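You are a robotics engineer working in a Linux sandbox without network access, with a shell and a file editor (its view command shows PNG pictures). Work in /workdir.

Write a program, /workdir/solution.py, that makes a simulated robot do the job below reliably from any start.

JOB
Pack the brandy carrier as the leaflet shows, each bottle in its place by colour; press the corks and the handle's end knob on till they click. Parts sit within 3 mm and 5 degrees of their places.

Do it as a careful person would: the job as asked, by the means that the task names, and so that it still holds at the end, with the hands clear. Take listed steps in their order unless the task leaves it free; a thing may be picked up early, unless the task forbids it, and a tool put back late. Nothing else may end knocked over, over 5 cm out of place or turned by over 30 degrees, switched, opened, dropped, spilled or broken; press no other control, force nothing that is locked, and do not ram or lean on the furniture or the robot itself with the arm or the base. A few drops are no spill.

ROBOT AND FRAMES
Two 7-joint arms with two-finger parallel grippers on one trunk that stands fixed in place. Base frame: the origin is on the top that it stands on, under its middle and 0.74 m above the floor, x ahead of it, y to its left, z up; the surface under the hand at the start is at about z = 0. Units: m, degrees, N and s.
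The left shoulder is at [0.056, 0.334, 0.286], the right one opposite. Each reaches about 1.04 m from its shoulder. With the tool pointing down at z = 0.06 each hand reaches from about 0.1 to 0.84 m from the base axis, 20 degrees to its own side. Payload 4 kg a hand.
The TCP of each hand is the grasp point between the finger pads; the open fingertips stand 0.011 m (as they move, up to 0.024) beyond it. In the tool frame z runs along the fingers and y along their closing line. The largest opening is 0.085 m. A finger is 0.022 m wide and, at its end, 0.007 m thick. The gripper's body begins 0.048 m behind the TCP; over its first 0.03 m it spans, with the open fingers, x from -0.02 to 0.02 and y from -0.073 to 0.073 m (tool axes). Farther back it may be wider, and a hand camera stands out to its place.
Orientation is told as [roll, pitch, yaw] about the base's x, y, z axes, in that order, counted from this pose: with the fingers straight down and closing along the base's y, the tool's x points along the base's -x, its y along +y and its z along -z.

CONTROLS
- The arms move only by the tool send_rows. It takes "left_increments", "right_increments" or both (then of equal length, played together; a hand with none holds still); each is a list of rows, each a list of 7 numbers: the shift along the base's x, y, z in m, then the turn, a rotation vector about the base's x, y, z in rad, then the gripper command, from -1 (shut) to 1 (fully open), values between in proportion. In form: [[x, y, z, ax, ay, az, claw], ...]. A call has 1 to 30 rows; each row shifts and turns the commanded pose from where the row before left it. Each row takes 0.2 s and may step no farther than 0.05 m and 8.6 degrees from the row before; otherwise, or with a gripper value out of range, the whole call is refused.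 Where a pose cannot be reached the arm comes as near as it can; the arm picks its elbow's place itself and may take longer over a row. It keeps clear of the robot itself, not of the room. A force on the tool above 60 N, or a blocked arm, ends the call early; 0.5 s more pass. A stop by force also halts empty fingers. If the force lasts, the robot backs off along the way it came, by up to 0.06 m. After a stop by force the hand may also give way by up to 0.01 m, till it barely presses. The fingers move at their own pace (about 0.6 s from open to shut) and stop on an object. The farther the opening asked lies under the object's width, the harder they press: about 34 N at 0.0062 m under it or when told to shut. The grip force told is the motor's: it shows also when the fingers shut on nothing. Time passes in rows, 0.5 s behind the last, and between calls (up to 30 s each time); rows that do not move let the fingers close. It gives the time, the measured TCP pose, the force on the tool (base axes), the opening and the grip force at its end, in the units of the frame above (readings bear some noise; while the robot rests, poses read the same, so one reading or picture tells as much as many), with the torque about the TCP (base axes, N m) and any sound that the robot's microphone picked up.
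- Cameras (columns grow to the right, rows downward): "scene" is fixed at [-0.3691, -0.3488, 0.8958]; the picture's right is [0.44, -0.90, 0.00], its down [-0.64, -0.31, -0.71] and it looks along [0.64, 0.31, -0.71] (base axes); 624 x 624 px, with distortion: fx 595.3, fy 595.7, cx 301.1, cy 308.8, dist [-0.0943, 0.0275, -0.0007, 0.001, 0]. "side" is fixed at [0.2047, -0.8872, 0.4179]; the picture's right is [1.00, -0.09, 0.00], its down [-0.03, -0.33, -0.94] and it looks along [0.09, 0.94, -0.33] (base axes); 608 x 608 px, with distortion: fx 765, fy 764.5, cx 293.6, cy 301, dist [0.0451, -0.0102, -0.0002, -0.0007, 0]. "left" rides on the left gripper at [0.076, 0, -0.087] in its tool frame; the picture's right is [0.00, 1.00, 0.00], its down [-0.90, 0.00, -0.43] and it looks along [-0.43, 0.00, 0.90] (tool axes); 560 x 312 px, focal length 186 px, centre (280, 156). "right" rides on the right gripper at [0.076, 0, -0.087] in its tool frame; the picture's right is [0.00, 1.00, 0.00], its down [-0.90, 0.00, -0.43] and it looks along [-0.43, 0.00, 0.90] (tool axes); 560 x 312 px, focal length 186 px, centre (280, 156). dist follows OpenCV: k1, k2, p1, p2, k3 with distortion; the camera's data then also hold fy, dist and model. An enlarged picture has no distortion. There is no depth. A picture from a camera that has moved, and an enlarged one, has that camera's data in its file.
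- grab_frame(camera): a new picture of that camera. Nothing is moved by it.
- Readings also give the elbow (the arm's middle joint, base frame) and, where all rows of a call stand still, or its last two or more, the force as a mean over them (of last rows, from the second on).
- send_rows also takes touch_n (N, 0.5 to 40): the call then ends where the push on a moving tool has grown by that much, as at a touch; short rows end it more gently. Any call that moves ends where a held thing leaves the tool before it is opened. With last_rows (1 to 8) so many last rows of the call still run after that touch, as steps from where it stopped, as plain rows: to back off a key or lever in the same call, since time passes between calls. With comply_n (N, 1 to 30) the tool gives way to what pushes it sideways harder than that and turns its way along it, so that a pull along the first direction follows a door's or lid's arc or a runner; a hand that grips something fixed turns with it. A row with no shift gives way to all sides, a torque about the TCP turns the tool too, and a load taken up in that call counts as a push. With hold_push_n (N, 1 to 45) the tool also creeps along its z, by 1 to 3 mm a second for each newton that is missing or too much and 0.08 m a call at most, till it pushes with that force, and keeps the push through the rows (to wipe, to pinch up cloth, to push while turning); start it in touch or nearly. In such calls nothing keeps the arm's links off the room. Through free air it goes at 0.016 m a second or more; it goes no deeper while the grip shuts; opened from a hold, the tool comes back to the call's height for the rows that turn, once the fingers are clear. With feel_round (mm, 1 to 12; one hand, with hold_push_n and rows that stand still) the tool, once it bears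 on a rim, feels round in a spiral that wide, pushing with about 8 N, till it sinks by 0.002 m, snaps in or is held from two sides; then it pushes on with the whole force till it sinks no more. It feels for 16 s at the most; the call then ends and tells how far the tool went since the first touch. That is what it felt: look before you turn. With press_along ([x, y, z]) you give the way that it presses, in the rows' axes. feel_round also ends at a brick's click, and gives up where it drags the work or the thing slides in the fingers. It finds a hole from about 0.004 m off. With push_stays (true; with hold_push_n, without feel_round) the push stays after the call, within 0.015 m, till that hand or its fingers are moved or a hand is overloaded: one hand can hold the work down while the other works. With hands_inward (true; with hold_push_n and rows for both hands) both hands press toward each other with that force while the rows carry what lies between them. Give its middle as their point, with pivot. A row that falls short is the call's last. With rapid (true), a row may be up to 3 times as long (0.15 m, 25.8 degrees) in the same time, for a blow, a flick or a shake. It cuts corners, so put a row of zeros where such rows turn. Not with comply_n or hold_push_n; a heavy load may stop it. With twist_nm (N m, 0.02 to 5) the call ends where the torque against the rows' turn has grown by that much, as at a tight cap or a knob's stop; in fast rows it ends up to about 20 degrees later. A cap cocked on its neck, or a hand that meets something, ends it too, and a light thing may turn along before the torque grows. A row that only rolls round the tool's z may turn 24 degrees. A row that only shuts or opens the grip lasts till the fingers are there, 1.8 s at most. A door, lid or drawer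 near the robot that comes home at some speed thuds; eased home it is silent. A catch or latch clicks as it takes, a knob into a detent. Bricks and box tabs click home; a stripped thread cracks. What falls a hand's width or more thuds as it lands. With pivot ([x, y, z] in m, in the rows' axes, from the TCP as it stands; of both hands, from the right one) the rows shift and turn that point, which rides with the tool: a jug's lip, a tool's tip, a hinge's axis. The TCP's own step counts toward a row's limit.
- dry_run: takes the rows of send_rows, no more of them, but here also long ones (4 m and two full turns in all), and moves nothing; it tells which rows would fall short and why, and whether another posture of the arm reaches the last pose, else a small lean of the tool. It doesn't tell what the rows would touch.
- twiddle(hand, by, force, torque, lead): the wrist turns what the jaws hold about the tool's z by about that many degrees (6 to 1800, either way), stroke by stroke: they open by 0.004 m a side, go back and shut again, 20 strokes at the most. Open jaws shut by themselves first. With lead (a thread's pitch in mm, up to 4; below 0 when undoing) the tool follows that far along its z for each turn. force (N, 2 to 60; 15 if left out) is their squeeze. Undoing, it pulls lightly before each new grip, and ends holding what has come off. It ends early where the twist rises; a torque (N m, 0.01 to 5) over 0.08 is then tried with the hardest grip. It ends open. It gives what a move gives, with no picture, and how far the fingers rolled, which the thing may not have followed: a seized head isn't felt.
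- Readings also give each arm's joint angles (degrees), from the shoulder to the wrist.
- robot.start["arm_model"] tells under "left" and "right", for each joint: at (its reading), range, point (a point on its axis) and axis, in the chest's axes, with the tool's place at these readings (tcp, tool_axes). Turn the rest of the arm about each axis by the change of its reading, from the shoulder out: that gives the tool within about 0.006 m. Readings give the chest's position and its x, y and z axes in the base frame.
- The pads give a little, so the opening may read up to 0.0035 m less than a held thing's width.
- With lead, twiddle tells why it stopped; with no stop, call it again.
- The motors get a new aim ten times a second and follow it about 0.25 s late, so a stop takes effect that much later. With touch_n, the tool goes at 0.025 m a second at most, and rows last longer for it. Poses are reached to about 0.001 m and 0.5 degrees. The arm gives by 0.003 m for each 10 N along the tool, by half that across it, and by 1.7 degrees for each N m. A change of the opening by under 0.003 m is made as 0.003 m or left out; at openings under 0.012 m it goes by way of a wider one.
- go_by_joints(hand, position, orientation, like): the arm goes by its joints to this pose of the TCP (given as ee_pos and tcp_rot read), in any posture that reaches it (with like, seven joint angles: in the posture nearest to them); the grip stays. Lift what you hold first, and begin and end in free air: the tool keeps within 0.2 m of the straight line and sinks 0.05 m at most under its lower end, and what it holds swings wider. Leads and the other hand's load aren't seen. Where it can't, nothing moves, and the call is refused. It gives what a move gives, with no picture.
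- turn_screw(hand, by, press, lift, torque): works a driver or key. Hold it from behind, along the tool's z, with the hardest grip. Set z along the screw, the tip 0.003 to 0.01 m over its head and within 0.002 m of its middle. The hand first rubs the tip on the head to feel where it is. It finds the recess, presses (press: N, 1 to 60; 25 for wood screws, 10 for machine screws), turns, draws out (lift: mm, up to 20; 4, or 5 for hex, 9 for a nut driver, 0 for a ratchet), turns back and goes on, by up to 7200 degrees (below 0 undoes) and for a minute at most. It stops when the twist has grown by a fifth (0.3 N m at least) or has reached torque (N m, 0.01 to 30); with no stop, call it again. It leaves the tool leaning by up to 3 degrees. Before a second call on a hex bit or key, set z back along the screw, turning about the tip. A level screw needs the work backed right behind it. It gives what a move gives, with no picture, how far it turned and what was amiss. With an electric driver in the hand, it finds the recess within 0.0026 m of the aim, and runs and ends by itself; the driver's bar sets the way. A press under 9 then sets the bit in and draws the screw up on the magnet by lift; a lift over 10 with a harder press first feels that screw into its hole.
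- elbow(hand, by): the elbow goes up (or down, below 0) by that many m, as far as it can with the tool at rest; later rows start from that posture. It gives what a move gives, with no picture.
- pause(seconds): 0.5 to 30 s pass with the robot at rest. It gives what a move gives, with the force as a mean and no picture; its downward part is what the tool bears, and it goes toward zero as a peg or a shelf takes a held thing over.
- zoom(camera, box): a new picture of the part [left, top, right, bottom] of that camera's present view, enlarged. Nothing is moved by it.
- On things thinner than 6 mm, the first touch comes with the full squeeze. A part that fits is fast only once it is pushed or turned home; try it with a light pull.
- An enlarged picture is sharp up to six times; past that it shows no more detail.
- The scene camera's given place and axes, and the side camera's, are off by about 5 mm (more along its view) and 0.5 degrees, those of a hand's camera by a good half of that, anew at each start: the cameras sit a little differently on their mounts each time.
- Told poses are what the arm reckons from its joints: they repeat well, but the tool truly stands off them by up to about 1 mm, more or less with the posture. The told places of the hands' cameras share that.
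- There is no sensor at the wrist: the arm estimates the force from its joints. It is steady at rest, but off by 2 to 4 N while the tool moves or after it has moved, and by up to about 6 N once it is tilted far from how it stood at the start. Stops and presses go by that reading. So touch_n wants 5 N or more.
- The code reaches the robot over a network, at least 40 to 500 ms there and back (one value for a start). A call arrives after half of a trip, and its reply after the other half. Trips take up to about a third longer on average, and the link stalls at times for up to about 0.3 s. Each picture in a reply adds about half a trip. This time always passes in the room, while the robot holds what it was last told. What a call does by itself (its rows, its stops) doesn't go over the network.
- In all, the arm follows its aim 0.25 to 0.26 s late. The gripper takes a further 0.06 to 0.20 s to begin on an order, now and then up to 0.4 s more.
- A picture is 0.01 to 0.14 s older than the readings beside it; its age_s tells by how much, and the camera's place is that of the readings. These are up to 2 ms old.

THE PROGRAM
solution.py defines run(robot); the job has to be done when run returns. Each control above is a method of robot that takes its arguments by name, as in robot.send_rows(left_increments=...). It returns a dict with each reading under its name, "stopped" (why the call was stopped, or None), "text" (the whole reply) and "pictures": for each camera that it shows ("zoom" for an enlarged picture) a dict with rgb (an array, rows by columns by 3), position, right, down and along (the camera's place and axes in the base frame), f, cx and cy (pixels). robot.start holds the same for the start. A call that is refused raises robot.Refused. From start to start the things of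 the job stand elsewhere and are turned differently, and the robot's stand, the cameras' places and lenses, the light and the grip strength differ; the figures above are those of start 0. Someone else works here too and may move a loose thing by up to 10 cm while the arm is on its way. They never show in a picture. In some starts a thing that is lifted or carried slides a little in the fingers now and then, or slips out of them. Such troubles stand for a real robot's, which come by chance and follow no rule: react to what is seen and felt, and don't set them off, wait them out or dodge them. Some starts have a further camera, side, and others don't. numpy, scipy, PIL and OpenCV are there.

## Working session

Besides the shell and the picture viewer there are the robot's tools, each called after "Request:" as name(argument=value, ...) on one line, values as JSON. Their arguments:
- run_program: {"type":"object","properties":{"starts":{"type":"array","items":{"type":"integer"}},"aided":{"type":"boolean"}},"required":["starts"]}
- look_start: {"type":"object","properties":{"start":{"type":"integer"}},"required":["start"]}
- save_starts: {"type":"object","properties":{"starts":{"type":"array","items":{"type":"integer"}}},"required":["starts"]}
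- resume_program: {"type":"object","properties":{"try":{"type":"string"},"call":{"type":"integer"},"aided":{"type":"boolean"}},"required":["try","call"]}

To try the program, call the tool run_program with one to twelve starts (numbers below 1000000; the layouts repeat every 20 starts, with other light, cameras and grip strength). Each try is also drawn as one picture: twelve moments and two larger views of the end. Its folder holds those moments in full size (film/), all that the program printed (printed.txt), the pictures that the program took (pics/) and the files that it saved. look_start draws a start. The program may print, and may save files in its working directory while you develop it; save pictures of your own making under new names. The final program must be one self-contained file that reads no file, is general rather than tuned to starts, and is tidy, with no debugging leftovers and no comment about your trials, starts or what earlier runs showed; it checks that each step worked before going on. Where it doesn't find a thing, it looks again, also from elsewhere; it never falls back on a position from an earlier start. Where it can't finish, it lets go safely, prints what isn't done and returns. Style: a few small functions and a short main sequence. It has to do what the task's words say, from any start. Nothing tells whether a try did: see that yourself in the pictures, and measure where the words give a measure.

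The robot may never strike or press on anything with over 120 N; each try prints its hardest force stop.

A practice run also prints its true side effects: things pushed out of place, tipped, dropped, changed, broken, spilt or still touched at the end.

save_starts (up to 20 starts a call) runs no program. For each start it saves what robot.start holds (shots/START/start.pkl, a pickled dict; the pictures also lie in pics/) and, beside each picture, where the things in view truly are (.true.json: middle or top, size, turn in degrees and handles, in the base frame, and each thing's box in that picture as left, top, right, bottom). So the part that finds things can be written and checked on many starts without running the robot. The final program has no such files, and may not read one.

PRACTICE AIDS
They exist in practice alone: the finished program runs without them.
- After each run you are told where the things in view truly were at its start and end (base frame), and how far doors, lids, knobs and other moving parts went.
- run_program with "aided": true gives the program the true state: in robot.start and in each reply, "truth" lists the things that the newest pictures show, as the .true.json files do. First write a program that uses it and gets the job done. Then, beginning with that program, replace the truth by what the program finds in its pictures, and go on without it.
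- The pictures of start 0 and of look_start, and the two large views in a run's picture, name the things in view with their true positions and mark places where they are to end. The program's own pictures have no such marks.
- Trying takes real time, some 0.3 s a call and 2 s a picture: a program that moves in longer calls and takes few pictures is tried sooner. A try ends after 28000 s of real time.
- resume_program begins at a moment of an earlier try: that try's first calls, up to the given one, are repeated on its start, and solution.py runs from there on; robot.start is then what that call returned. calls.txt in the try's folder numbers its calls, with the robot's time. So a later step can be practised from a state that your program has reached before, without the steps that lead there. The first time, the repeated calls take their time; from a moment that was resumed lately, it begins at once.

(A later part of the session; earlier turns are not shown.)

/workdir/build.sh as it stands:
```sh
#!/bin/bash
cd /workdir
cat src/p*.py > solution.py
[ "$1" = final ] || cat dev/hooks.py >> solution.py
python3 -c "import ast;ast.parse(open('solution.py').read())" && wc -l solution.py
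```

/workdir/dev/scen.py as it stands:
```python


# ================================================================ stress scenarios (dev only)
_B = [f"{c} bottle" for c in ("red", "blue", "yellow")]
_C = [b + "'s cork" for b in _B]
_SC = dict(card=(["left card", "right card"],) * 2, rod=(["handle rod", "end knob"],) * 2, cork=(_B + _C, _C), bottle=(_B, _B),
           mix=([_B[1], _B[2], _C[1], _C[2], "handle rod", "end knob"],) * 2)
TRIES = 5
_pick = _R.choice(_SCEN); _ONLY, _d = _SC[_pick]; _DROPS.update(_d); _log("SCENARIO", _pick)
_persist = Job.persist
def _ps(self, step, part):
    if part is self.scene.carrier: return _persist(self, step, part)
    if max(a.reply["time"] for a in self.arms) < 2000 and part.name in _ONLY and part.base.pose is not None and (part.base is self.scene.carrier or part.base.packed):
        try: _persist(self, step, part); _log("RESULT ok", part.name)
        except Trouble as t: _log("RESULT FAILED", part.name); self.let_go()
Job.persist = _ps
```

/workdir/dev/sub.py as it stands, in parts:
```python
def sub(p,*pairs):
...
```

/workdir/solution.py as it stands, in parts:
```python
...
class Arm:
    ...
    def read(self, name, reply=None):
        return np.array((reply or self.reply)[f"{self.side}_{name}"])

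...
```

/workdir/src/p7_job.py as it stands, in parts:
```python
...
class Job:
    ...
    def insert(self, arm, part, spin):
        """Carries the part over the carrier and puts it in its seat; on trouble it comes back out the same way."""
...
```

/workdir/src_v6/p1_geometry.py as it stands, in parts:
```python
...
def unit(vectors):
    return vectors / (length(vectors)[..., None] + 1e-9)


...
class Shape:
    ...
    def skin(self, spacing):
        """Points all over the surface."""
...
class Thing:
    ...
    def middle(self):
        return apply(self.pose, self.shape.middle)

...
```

```bash
cd /workdir && cat src/p7_job.py
```

```text
# ---------------------------------------------------------------- the steps

LOOKOUTS = [(260, 490, 40, 10), (360, 280, 0, 15), (340, 50, -125, 15), (480, 60, -10, 5)]   # left hand: x, y, heading, tilt
FINGERS_BOX = [150, 167, 410, 312]
SHUT_TIPS = grid(np.linspace(-11, 11, 12), (0,), fingertip(0) - np.linspace(0, 16, 9))
TOUCH, PRESS = 7, 36    # N
TRIES = 12


class Job:
    def __init__(self, robot):
        self.robot, self.arms, self.scene = robot, [Arm(robot, "left"), Arm(robot, "right")], Scene()
        self.rounds = 0     # how often it has looked round

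    # ---- getting about

    def travel(self, arm, end):
        """Takes the hand over all that is in the way to this pose."""
        other, change = self.arms[arm is self.arms[0]], difference(arm.pose, end)
        near = length(change[:2]) < 15 and length(change[3:]) < 8
        poses = [end] if near else route(arm, arm.pose, end, self.scene.things(arm.part) + other.hand(), arm.part, arm.hold)
        if poses is None:
            raise Trouble(f"the {arm.side} hand has no clear way")
        arm.move(poses)

    def park(self, but=None):
        for arm in self.arms[::-1]:
            if arm is not but and length(arm.pose[:3, 3] - arm.rest[:3, 3]) > 10:
                self.travel(arm, arm.rest)
                arm.raise_elbow()

    def lookouts(self, arm):
        """Takes the hand to one lookout over the table after the other; each round they lie a little elsewhere."""
        self.park(but=arm)
        aside = (0, 1, -1)[self.rounds % 3]
        for x, y, heading, tilt in LOOKOUTS:
            self.travel(arm, shift(x + 25 * aside, y * arm.sign, 380) @ pointing((heading + 15 * aside) * arm.sign, tilt))
            yield

    def vantages(self, choices, opening=85):
        """Takes each hand in turn to the easiest of these lists of poses, the better hand first."""
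        things = self.scene.things()
        options = [(*easiest(arm, choices, opening, things), arm) for arm in self.arms]
        for _, index, arm in sorted(options, key=lambda option: option[0]):
            if index is not None and route(arm, arm.rest, choices[index][0], things):
                self.park(but=arm)
                arm.grip(opening)
                self.travel(arm, choices[index][0])
                yield arm, choices[index]

    # ---- looking

    def get_ready(self, _):
        """Raises the arms, finds how the cameras sit on them, and looks round."""
        for arm in self.arms:
            arm.unwind()
        for arm in self.arms:
            views = []
            for _ in self.lookouts(arm):
                views.append(arm.view(FINGERS_BOX))
                if len(views) > 1 and arm.calibrate(views) > 0.7:
                    break
        self.look_round()

    def look_round(self):
        views = [arm.view() for arm in self.arms[::-1] for _ in self.lookouts(arm)]
        self.rounds += 1
        self.scene.take_stock(views)

    def find_front(self, carrier):
        """Looks at a long side of the carrier to tell its front from its back."""
        eyes = [carrier.pose @ half @ shift(0, -230, 400) for half in HALF_TURNS]
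        choices = [[eye @ pointing(heading, 12) @ shift(*-CAMERA[:3, 3])] for eye in eyes for heading in range(-210, 31, 30)]
        for arm, _ in self.vantages(choices):
            view = arm.look_at(carrier)
            if self.scene.refit(carrier, [view], (5, 5, 1, 0, 0, 3)) and self.scene.face_logo(view):
                return
        raise Trouble("the carrier's logo is not to be seen")

    def examine(self, part):
        """Looks closely, from three sides, where a loose part is thought to be."""
        reach = part.shape.size / 2 + 20
        region = Thing(Shape(boxes=[span(reach, reach, 20)]), shift(*part.middle()))
        tour = np.r_[np.linspace((15, -40), (15, 40), 9), np.linspace((15, 40), (-50, 0), 9)[1:]]
        for above in shift(z=100) @ region.pose, shift(z=170) @ region.pose:
            choices = [[off_shoulder(above @ pointing(heading, tilt) @ shift(x, y, -reach)) for x, y in tour]
                       for heading in range(0, 360, 30) for tilt in (-25, -10, 5, 20)]
            for arm, poses in self.vantages(choices):
                views = []
                for pose in poses[::8]:
                    arm.move([pose])
                    views.append(arm.look_at(region))
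                return self.scene.recognise(part, views)

    def sight_carrier(self, views):
        if not self.scene.refit(self.scene.carrier, views, (2, 2, 1, 0, 0, 1), (8, 8, 1, 0, 0, 4), least=0.35):
            raise Trouble("the carrier is not where it was")

    def sight_load(self, arm, views):
        """Corrects the pose of the part in the fingers, which is mostly steady but may have slid."""
        found = self.scene.refit(arm.part, views, (0.5, 0.4, 0.5, 0.4, 0.5, 0.4), (6, 0.4, 6, 0.4, 8, 0.4), pivot=arm.pose)
        arm.grasp = inverse(arm.pose) @ arm.part.pose
        return found

    def check(self, part):
        """Looks from just above whether the part sits in its place."""
        arm, tool = part.handler
        self.travel(arm, *raised(part.goal() @ tool, 45))
        if arm.opening < 5:
            arm.grip(35)
        views = [arm.look_at(self.scene.carrier), arm.look_at(part)]
        self.sight_carrier(views)
        arm.lift -= self.scene.carrier.pose[2, 3] / 2
        if not self.scene.refit(part, views, (2, 2, 2, 2, 2, 2), pivot=shift(*part.middle()), least=0.5):
            part.packed = part.clicked
            raise Trouble(f"the {part.name} does not sit in its place")

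    # ---- taking and leaving

    def take(self, arm, part, hold):
        """Looks at the part from just above, and grips it."""
        self.park(but=arm)
        arm.grip(hold.width + part.kind.slack)
        arm.raise_elbow()
        for _ in range(3):
            hover, = raised(part.pose @ hold.pose, 45)
            self.travel(arm, hover)
            if not self.scene.refit(part, [arm.look_at(part)], (9, 9, 1, 0, 0, 3), pivot=shift(*part.middle()),
                                    least=0.68 if part.rough and part.shape is CORK else 0.5):
                raise Trouble(f"the {part.name} is not where it was")
            if length((part.pose @ hold.pose - hover)[:2, 3]) < 6:
                break
        arm.follow(raised(part.pose @ hold.pose, 45, 45, 0), step=5, touch_n=TOUCH)
        off = difference(shift(), inverse(arm.pose) @ part.pose @ hold.pose)
        if length(off[:3]) > 3.5:
            raise Trouble(f"the fingers do not get round the {part.name}")
        arm.grip(0)
        part.home, arm.part, arm.hold = part.pose, part, hold
        arm.grasp = nudge(off * (1, 0, 1, 0, 1, 0)) @ inverse(hold.pose)    # the fingers centre what they close on
        if not arm.grips():
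            raise Trouble(f"the fingers missed the {part.name}")

    def release(self, arm):
        arm.part = None
        arm.grip(arm.opening + RELEASE_BY)
        arm.follow(raised(arm.pose, 45), step=15)

    def set_down(self, arm, goal):
        part = arm.part
        self.travel(arm, *raised(goal @ inverse(arm.grasp), 30))
        self.sight_load(arm, [arm.look_at(part)])
        arm.follow(raised(goal @ inverse(arm.grasp), 25, -10), step=2, touch_n=TOUCH)
        self.release(arm)
        part.pose = goal if goal is part.home else settled(part.shape, goal)

    def set_up_carrier(self, carrier):
        """Stands the carrier where both hands reach its posts, with its logo toward the robot."""
        move = Planner(self.scene, self.arms, carrier).move_to(working_spot(self.scene, self.arms))
        if move is None:
            raise Trouble("there is no room to move the carrier")
        self.take(move.arm, carrier, move.hold)
        self.set_down(move.arm, move.goal)
        self.sight_carrier([move.arm.look_at(carrier)])

    def drag(self, part, step):
        """Shoves a part that the fingers cannot get round by this step, with shut fingertips behind it or else on top."""
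        skin = apply(part.pose, part.shape.skin(6))
        top = shift(*part.middle()[:2], max(skin[:, 2].max(), RACK_TOP) + 8)
        for behind in np.max((part.middle() - skin) @ unit(step)) + 14, 0:
            way = np.linspace(0, step + min(behind, 8) * unit(step), 14) - behind * unit(step)
            choices = [[shift(*along) @ top @ pointing(heading, tilt) @ shift(z=-fingertip(0)) for along in way]
                       for heading in range(0, 360, 30) for tilt in (0, -15, 15, -30, 30)]
            for arm, poses in self.vantages(choices, 0):
                arm.follow(raised(arm.pose, -top[2, 3] - 5), step=3, touch_n=TOUCH)
                arm.follow([shift(*way[-1] - way[0]) @ arm.pose], step=3, hold_push_n=10)
                arm.move(raised(arm.pose, top[2, 3] + 35), step=10)
                part.pose = shift(*step) @ part.pose
                return
        raise Trouble(f"no hand reaches the {part.name}")

    def make_room(self, part, planner):
        """Frees a part that no hold suits: shoves it out, or stands the carrier aside while that holds no bottle."""
        carrier = self.scene.carrier
        hemmed_in = part.shape is CARD and length(part.middle() - carrier.middle()) < 200
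        if hemmed_in and length((working_spot(self.scene, self.arms) - carrier.pose)[:2, 3]) > 15:
            self.set_up_carrier(carrier)
        else:
            self.drag(part, planner.way_out())
        self.examine(part)

    def fetch(self, part):
        """Takes the part in a hold that suits its seat, first drawing it out or setting it down anew where that needs it."""
        for _ in range(7):
            if part.pose is None:
                raise Trouble(f"the {part.name} is not to be seen")
            self.scene.prefer_twin(part)
            planner = Planner(self.scene, self.arms, part)
            move = planner.move_to(part.goal())
            if move is None:
                self.make_room(part, planner)
                continue
            self.take(move.arm, part, move.hold)
            if np.allclose(move.goal, part.goal()):
                return move.arm, move.spin
            self.set_down(move.arm, move.goal @ move.spin)
        raise Trouble(f"no hold suits the {part.name}")

    # ---- putting together

    def aim(self, arm, part, place):
        """Brings the part to this place on its base, by pictures of both."""
        scene = self.scene
        for _ in range(4):
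            views = [arm.look_at(scene.carrier), arm.look_at(part)]
            self.sight_carrier(views)
            if part.base is not scene.carrier:
                scene.refit(part.base, views, (1, 1, 0.3, 0, 0, 0))
            if not (arm.grips() and self.sight_load(arm, views)):
                raise Trouble(f"the {part.name} has slipped")
            miss = length(apply(part.pose - part.base.pose @ place, part.shape.bounds)).max()
            arm.move([part.base.pose @ place @ inverse(arm.grasp)], step=10)
            if miss < 4:
                return
        raise Trouble(f"the {part.name} keeps moving")

    def advance(self, arm, part, leg, spin, beyond):
        """Aims the part and takes it along one leg of its way in; where it sticks, tries again a little aside."""
        for aside in (0, 0), (1.5, 0), (-1.5, 0), (0, 1.5), (0, -1.5):
            start, *places = (part.seat @ shift(*aside) @ place @ spin for place in leg)
            if arm.follow([part.base.pose @ start @ inverse(arm.grasp)], step=5, touch_n=TOUCH):
                continue
            self.aim(arm, part, start)
            way = [part.base.pose @ place @ inverse(arm.grasp) for place in places]
            arm.follow([*way[:-1], shift(*beyond * part.way_in()) @ way[-1]], step=2.5, touch_n=TOUCH)
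            if not arm.grips():
                raise Trouble(f"the {part.name} has left the fingers")
            if part is self.scene.rod:      # it may have shoved the carrier along instead of going in
                self.sight_carrier([arm.look_at(self.scene.carrier)])
            if (part.base.pose @ places[-1] - part.pose)[:3, 3] @ part.way_in() < part.kind.short:
                return
        raise Trouble(f"the {part.name} does not go in")

    def insert(self, arm, part, spin):
        """Carries the part over the carrier and puts it in its seat; on trouble it comes back out the same way."""
        def tool(place):
            return part.goal() @ place @ spin @ inverse(arm.grasp)

        kind = part.kind
        self.travel(arm, tool(kind.above))
        self.aim(arm, part, part.seat @ kind.above @ spin)
        if part is self.scene.knob:
            self.poise(self.scene.rod)
        arm.heard = ""
        try:
            for leg in kind.legs:
                self.advance(arm, part, leg, spin, kind.beyond if leg is kind.legs[-1] else 0)
        except Trouble:
            if arm.grips():
                arm.follow([tool(kind.legs[0][0]), tool(kind.above)], step=5)
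            raise
        part.packed, part.clicked, part.handler = True, "snap" in arm.heard, (arm, inverse(part.goal()) @ tool(shift()))
        self.release(arm)

    def poise(self, part):
        """Checks the part, and sets the shut fingers that put it in against its back."""
        self.check(part)
        (arm, tool), way = part.handler, part.way_in()
        arm.grip(0)
        tool = part.goal() @ tool
        tips, ends = apply(tool, SHUT_TIPS), apply(part.goal(), part.shape.bounds * (0, 0, 1))
        tool = shift(*ends[np.argmin(ends @ way)] - tips[tips @ way > np.max(tips @ way) - 1.5].mean(axis=0)) @ tool
        arm.move(raised(shift(*-9 * way) @ tool, 30, 0), step=5, touch_n=TOUCH)
        arm.follow([shift(*-way) @ tool], step=2, touch_n=TOUCH)
        return arm

    def press(self, part):
        """Presses the part on till it clicks; for the knob the other hand backs the rod."""
        backer = self.poise(self.scene.rod) if part is self.scene.knob else None
        arm, way = self.poise(part), part.way_in()
        arm.follow([shift(*28 * way) @ arm.pose], step=2, against=backer, touch_n=PRESS)
        arm.follow([shift(*-30 * way) @ arm.pose], step=5, against=backer)
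        part.clicked = "snap" in arm.heard
        if not part.clicked:
            raise Trouble(f"the {part.name} has not clicked")

    def pack(self, part):
        if not part.packed:
            arm, spin = self.fetch(part)
            self.insert(arm, part, spin)
        if not part.done():
            self.press(part)
        self.check(part)

    # ---- when something goes wrong

    def let_go(self):
        """Puts back what a hand still holds, and takes both hands away."""
        for arm in sorted(self.arms, key=lambda arm: arm.part is not None):
            arm.follow([arm.pose])
            part = arm.part
            if part is None or arm.grips():
                arm.mishaps.append(arm.pose)
            if arm.grips():
                self.set_down(arm, part.home)
            elif part is not None:
                places = [part.home, part.goal()] if part.base else [part.home]
                arm.part, part.pose = None, min(places, key=lambda place: length((place - arm.pose)[:2, 3]))
            arm.grip(arm.opening + RELEASE_BY)
            arm.unwind()

    def recover(self, part):
        """Empties the hands and finds out anew where everything is."""
        self.let_go()
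        part.rough = part.base is not None and not part.packed
        if part.rough and part.pose is not None:
            self.examine(part)
        self.look_round()
        if part.rough and part.pose is not None:
            self.examine(part)

    def persist(self, step, part):
        """Does the step for the part; after trouble it looks again and tries again."""
        for arm in self.arms:
            arm.mishaps.clear()
        for attempt in range(TRIES):
            try:
                if attempt:
                    self.recover(part)
                return step(part)
            except (Trouble, self.robot.Refused) as trouble:
                print(f"Trouble: {trouble}")
        raise Trouble(f"gave up on the {part.name}")


def run(robot):
    job = Job(robot)
    carrier, parts = job.scene.carrier, job.scene.parts
    try:
        for step in job.get_ready, job.find_front, job.set_up_carrier:
            job.persist(step, carrier)
        for part in parts:
            job.persist(job.pack, part)
    except Trouble as trouble:
        print(f"Stopping: {trouble}. Not done:", ", ".join(part.name for part in parts if not part.done()))
    try:
        job.let_go()
    except (Trouble, robot.Refused) as trouble:
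        print(f"The hands are not put away: {trouble}")
```

```bash
cd /workdir && cat dev/stress.sh && cat dev/stress.py 2>/dev/null | head -120; cat dev/sub.py; sed -n 1,200p dev/smoke.py
```

```text
#!/bin/bash
# stress.sh card rod cork bottle : builds a stress solution that picks one of these scenarios at random
cd /workdir; ./build.sh; cat dev/drops.py >> solution.py; echo "_SCEN = '$*'.split()" >> solution.py; cat dev/scen.py >> solution.py
def sub(p,*pairs):
    s=open(p).read()
    for old,new in pairs:
        if isinstance(old,tuple):
            a=s.index(old[0]); b=s.index(old[1],a); s=s[:a]+new+s[b:]
        else:
            assert s.count(old)==1,(p,old,s.count(old)); s=s.replace(old,new)
    open(p,'w').write(s)
"""Runs the BUILT solution.py on a kinematic mock (vision stubbed) to catch code errors. smoke.py LAYOUT [drop-at-nth-grip ...]"""
import sys,os,pickle,time; sys.path.insert(0,'/workdir/dev')
import numpy as np, layout as L
from scipy.spatial.transform import Rotation as Ro
os.makedirs('/workdir/tmp/smoke',exist_ok=True); os.chdir('/workdir/tmp/smoke'); os.system('rm -f *')
src=open('/workdir/solution.py').read(); head,_,hooks=src.partition('# ================================================================ dev hooks')
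G={}; exec(compile(head,'solution','exec'),G)
s=int(sys.argv[1]); drops=set(map(int,sys.argv[2:])); true=L.job_from_truth(s,pickle.load(open('/workdir/tmp/leaf.pkl','rb'))[s]).scene
G['fit']=lambda thing,views,play,pivot=None,others=(),tolerance=.2:(thing.pose,.9)
def stock(self,views,but=None):
    if self.carrier.pose is None:
        self.rack.pose,self.leaflet.pose=true.rack.pose,true.leaflet.pose; self.carrier.pose=true.carrier.pose
    for p,t in zip(self.parts,true.parts):
        if p.pose is None: p.pose=t.pose
G['Survey'].rank=lambda self,c,poses:[(poses[0],0)]
G['Scene'].take_stock=stock; G['Scene'].face_logo=lambda self,view:True
J=[]; ji=G['Job'].__init__
def jinit(self,r): ji(self,r); J.append(self)
G['Job'].__init__=jinit
tk=G['Job'].take
def take(self,arm,part,hold):
    R.width=hold.width; R.n+=1
    try: tk(self,arm,part,hold)
    finally: R.width=0
    if R.n in drops: R.drop=True
G['Job'].take=take
exec(compile('\n'*head.count('\n')+hooks,'solution','exec'),G)
class Robot:
    class Refused(Exception): pass
    width=0; n=0; drop=False; t=0; calls=0
    def __init__(s):
        s.P={h:G['shift'](400,y,350)@G['pointing'](0) for h,y in (('left',300),('right',-100))}; s.W=dict(left=85,right=85); s.C=dict(left=1,right=1); s.start=s.reply()
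    def reply(s,text='ok',stopped=None):
        s.calls+=1; r=dict(time=s.t,text=text,stopped=stopped)
        for h,p in s.P.items():
            post=J[0].arms[h=='right'].posture(p) if J else None
            r.update({h+'_ee_pos':p[:3,3]/1000,h+'_tcp_rot':Ro.from_matrix((p@G['turn'](y=180))[:3,:3]).as_euler('xyz',degrees=True),h+'_grip_width':s.W[h]/1000,h+'_force':[0,0,0],h+'_grip_force':0,h+'_elbow':post[0]/1000 if post else [0,0,0]})
        return r
    def send_rows(s,left_increments=None,right_increments=None,touch_n=None,hold_push_n=None):
        for h,rows in (('left',left_increments),('right',right_increments)):
            if rows is None: continue
            assert 1<=len(rows)<=30; s.t+=.2*len(rows)+.7
            for r in rows:
                assert np.linalg.norm(r[:3])<=.05 and np.linalg.norm(r[3:6])<=.15 and -1<=r[6]<=1,r
                p=s.P[h].copy(); p[:3,3]+=1000*np.array(r[:3]); p[:3,:3]=Ro.from_rotvec(r[3:6]).as_matrix()@p[:3,:3]; s.P[h]=p
                if r[6]!=s.C[h]: s.C[h]=r[6]; s.W[h]=max((r[6]+1)*42.5,s.width if r[6]==-1 else 0)
                if s.drop: s.drop=False; s.W[h]=0; return s.reply(stopped='stopped in row 1 (x): the held thing left the tool')
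        return s.reply('heard: snap' if touch_n and touch_n>20 else 'ok')
    def go_by_joints(s,hand,position,orientation,like):
        p=G['shift'](*1000*np.array(position)); p[:3,:3]=Ro.from_euler('xyz',orientation,degrees=True).as_matrix(); s.P[hand]=p@G['turn'](y=180); return s.reply()
    def elbow(s,hand,by): return s.reply()
    def pic(s,h):
        c=s.P[h]@G['CAMERA']; return dict(rgb=np.zeros((312,560,3),np.uint8),position=c[:3,3]/1000,right=c[:3,0],down=c[:3,1],along=c[:3,2],f=186.2,cx=280,cy=156)
    def grab_frame(s,camera): return dict(pictures={camera:s.pic(camera if camera in s.P else "left")})
    def zoom(s,camera,box):
        assert 0<=box[0]<box[2]<=560 and 0<=box[1]<box[3]<=312,box
        return dict(pictures=dict(zoom=s.pic(camera)))
R=Robot(); t=time.time(); G['run'](R); print('smoke done: sim',round(R.t),'calls',R.calls,'real',round(time.time()-t))
```

```bash
cd /workdir && cat dev/scen.py && cat dev/drops.py | head -80; cat dev/brief.sh; ls runs | tail -15
```

```text
# ================================================================ stress scenarios (dev only)
_B = [f"{c} bottle" for c in ("red", "blue", "yellow")]
_C = [b + "'s cork" for b in _B]
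_SC = dict(card=(["left card", "right card"],) * 2, rod=(["handle rod", "end knob"],) * 2, cork=(_B + _C, _C), bottle=(_B, _B),
           mix=([_B[1], _B[2], _C[1], _C[2], "handle rod", "end knob"],) * 2)
TRIES = 5
_pick = _R.choice(_SCEN); _ONLY, _d = _SC[_pick]; _DROPS.update(_d); _log("SCENARIO", _pick)
_persist = Job.persist
def _ps(self, step, part):
    if part is self.scene.carrier: return _persist(self, step, part)
    if max(a.reply["time"] for a in self.arms) < 2000 and part.name in _ONLY and part.base.pose is not None and (part.base is self.scene.carrier or part.base.packed):
        try: _persist(self, step, part); _log("RESULT ok", part.name)
        except Trouble as t: _log("RESULT FAILED", part.name); self.let_go()
Job.persist = _ps


# ================================================================ induced drops (dev only)
import random as _random
_R = _random.Random(_os.urandom(8))
_TN = dict(red="cherry", black="walnut", blue="fig", purple="plum", yellow="quince", green="sage")
def _truth(job, part):
    key = _TN[part.name.split()[0]] if part.shape is BOTTLE else part.name.split()[-1]
    found = {}
    for cam in ("scene", "side", "left", "right"):
        try: r = job.robot.grab_frame(camera=cam)
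        except Exception: continue
        t = r.get("truth") or []
        for x in (t["things"] if isinstance(t, dict) else t):
            if key in x["name"]: found[tuple(x["centre"])] = x
        if found and part.shape in (BOTTLE, ROD): break
    others = [o.middle() for o in job.scene.parts if o is not part and o.shape is part.shape and o.pose is not None]
    return [x for c, x in found.items() if all(length(1000 * np.array(c) - o) > 12 for o in others)]
def _drop(job, arm, part, spin):
    tool = part.goal() @ part.kind.above @ spin @ inverse(arm.grasp)
    k, send = _R.choice([2, 2, 3, 3, 4, 6, 8, 9, 10, 11, 12, 14, 16]), job.robot.send_rows
    class Shim:
        def send_rows(self, **o):
            rows = o[arm.side + "_increments"]; n = min(k, len(rows) - 2); rows = [list(r) for r in rows[:n + 2]]
            for r in rows[n:]: r[6] = min((arm.opening + 6) / 42.5 - 1, 1)
            reply = dict(send(**{arm.side + "_increments": rows})); reply["stopped"] = f"stopped in row {n} (x): INDUCED drop"
            return reply
    arm.robot = Shim()
    try: job.travel(arm, tool)
    finally: arm.robot = job.robot
_DROPS = set()
_insert = Job.insert
def _ins(self, arm, part, spin):
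    if part.name in _DROPS:
        _DROPS.discard(part.name)
        try: _drop(self, arm, part, spin)
        except Trouble:
            arm.follow([arm.pose] * 5)
            _log("DROPPED", part.name, "at", _p(arm.pose), "from", part.home[:3, 3].round())
            self.where = _truth(self, part) if part.shape is not KNOB else []
            _log("TRUTH", part.name, [{k: v for k, v in x.items() if k in ("centre", "tilt", "yaw", "foot_top_z")} for x in self.where])
            raise
    return _insert(self, arm, part, spin)
Job.insert = _ins
#!/bin/bash
# brief.sh RUN from to : only the decisions of a log
awk -v a="$2" -v b="$3" '$0~a{f=1} f&&$0~b&&n++>0{exit} f{print; n++}' /workdir/runs/$1/log.txt | grep -E "^  plan|^  -> |^drag|^TROUBLE in (take|advance|set_down|check|drag|insert|examine|move_to)|^set_down|^insert|^RESULT|^DROP|hold_push|^TROUBLE in fetch: (no|the .* not to be)" | sed -E "s/ cpu [0-9.]+//; s/ +/ /g; s/\[ /[/g; s/ \]/]/g; s/array//g; s/TROUBLE in/!!/; s/\.[0-9]+ / /g; s/\.[0-9]+\]/]/g; s/err.*//" | cut -c1-${4:-120}
021_start457
021_start458
021_start459
022_start340
022_start341
022_start342
022_start343
022_start345
022_start347
022_start349
022_start350
022_start351
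022_start353
022_start357
022_start359
```

```bash
cd /workdir && export OMP_NUM_THREADS=1 OPENBLAS_NUM_THREADS=1 && python3 - <<'E'
import sys; sys.path.insert(0,'dev')
from sub import sub
sub('src/p7_job.py',
 ('''"""Shoves a part that the fingers cannot get round by this step, with shut fingertips behind it or else on top."""''',
  '''"""Shoves a part that the fingers cannot get round by this step, with shut fingertips on top of it or behind it."""'''),
 ('''        for behind in np.max((part.middle() - skin) @ unit(step)) + 14, 0:
''','''        rear, flat = np.max((part.middle() - skin) @ unit(step)) + 14, np.ptp(skin[:, 2]) < 8
        for behind in (0, rear) if flat else (rear, 0):
'''))
E
grep -h "DROPPED\|RESULT\|TRUTH" runs/022_start342/log.txt runs/022_start359/log.txt | cut -c1-220
./build.sh && mkdir -p tmp/smk && cd tmp/smk && (timeout 280 python3 ../../dev/smoke.py 2 2 3 2>&1 | tail -5 &  timeout 280 python3 ../../dev/smoke.py 19 2>&1 | tail -5; wait)
```

```text
DROPPED left card at [436.9 -95.6 240.2] h0.3 t-14.9 from [ 419. -175.    5.]
TRUTH left card [{'centre': [0.433, -0.079, 0.002], 'yaw': 0.0, 'tilt': 90, 'foot_top_z': [0.0, 0.003]}]
RESULT ok left card
RESULT FAILED right card
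DROPPED left card at [ 443.  -175.2  239.2] h-0.0 t-14.7 from [ 418. -175.    4.]
TRUTH left card [{'centre': [0.419, -0.175, 0.029], 'yaw': 0.0, 'tilt': 0, 'foot_top_z': [0.004, 0.054]}]
RESULT ok left card
DROPPED right card at [ 443.9 -126.1  240.2] h0.1 t-15.0 from [ 419. -125.    4.]
TRUTH right card [{'centre': [0.418, -0.097, 0.015], 'yaw': 0.0, 'tilt': 123, 'foot_top_z': [0.0, 0.03]}]
RESULT FAILED right card
1478 solution.py
smoke done: sim 805 calls 326 real 56
Trouble: the right hand stopped on its way: stopped in row 1 (x): the held thing left the tool
Trouble: the right hand stopped on its way: stopped in row 1 (x): the held thing left the tool
smoke done: sim 1005 calls 392 real 60
```

```bash
cd /workdir && cp -r src src_v6c && sed -i 's/^TRIES = 5/TRIES = 7/' dev/scen.py && sed -i 's/_R.choice(\[2, 2, 3, 3, 4, 6, 8, 9, 10, 11, 12, 14, 16\])/_R.choice([3, 4, 4, 5, 5, 6, 6, 7, 8, 9])/' dev/drops.py && grep -n "_R.choice" dev/drops.py && dev/stress.sh card && python3 -c "import ast;ast.parse(open('solution.py').read())" && tail -12 solution.py | cut -c1-150
```

```text
21:    k, send = _R.choice([3, 4, 4, 5, 5, 6, 6, 7, 8, 9]), job.robot.send_rows
1478 solution.py
_C = [b + "'s cork" for b in _B]
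_SC = dict(card=(["left card", "right card"],) * 2, rod=(["handle rod", "end knob"],) * 2, cork=(_B + _C, _C), bottle=(_B, _B),
           mix=([_B[1], _B[2], _C[1], _C[2], "handle rod", "end knob"],) * 2)
TRIES = 7
_pick = _R.choice(_SCEN); _ONLY, _d = _SC[_pick]; _DROPS.update(_d); _log("SCENARIO", _pick)
_persist = Job.persist
def _ps(self, step, part):
    if part is self.scene.carrier: return _persist(self, step, part)
    if max(a.reply["time"] for a in self.arms) < 2000 and part.name in _ONLY and part.base.pose is not None and (part.base is self.scene.carrier or pa
        try: _persist(self, step, part); _log("RESULT ok", part.name)
        except Trouble as t: _log("RESULT FAILED", part.name); self.let_go()
Job.persist = _ps
```

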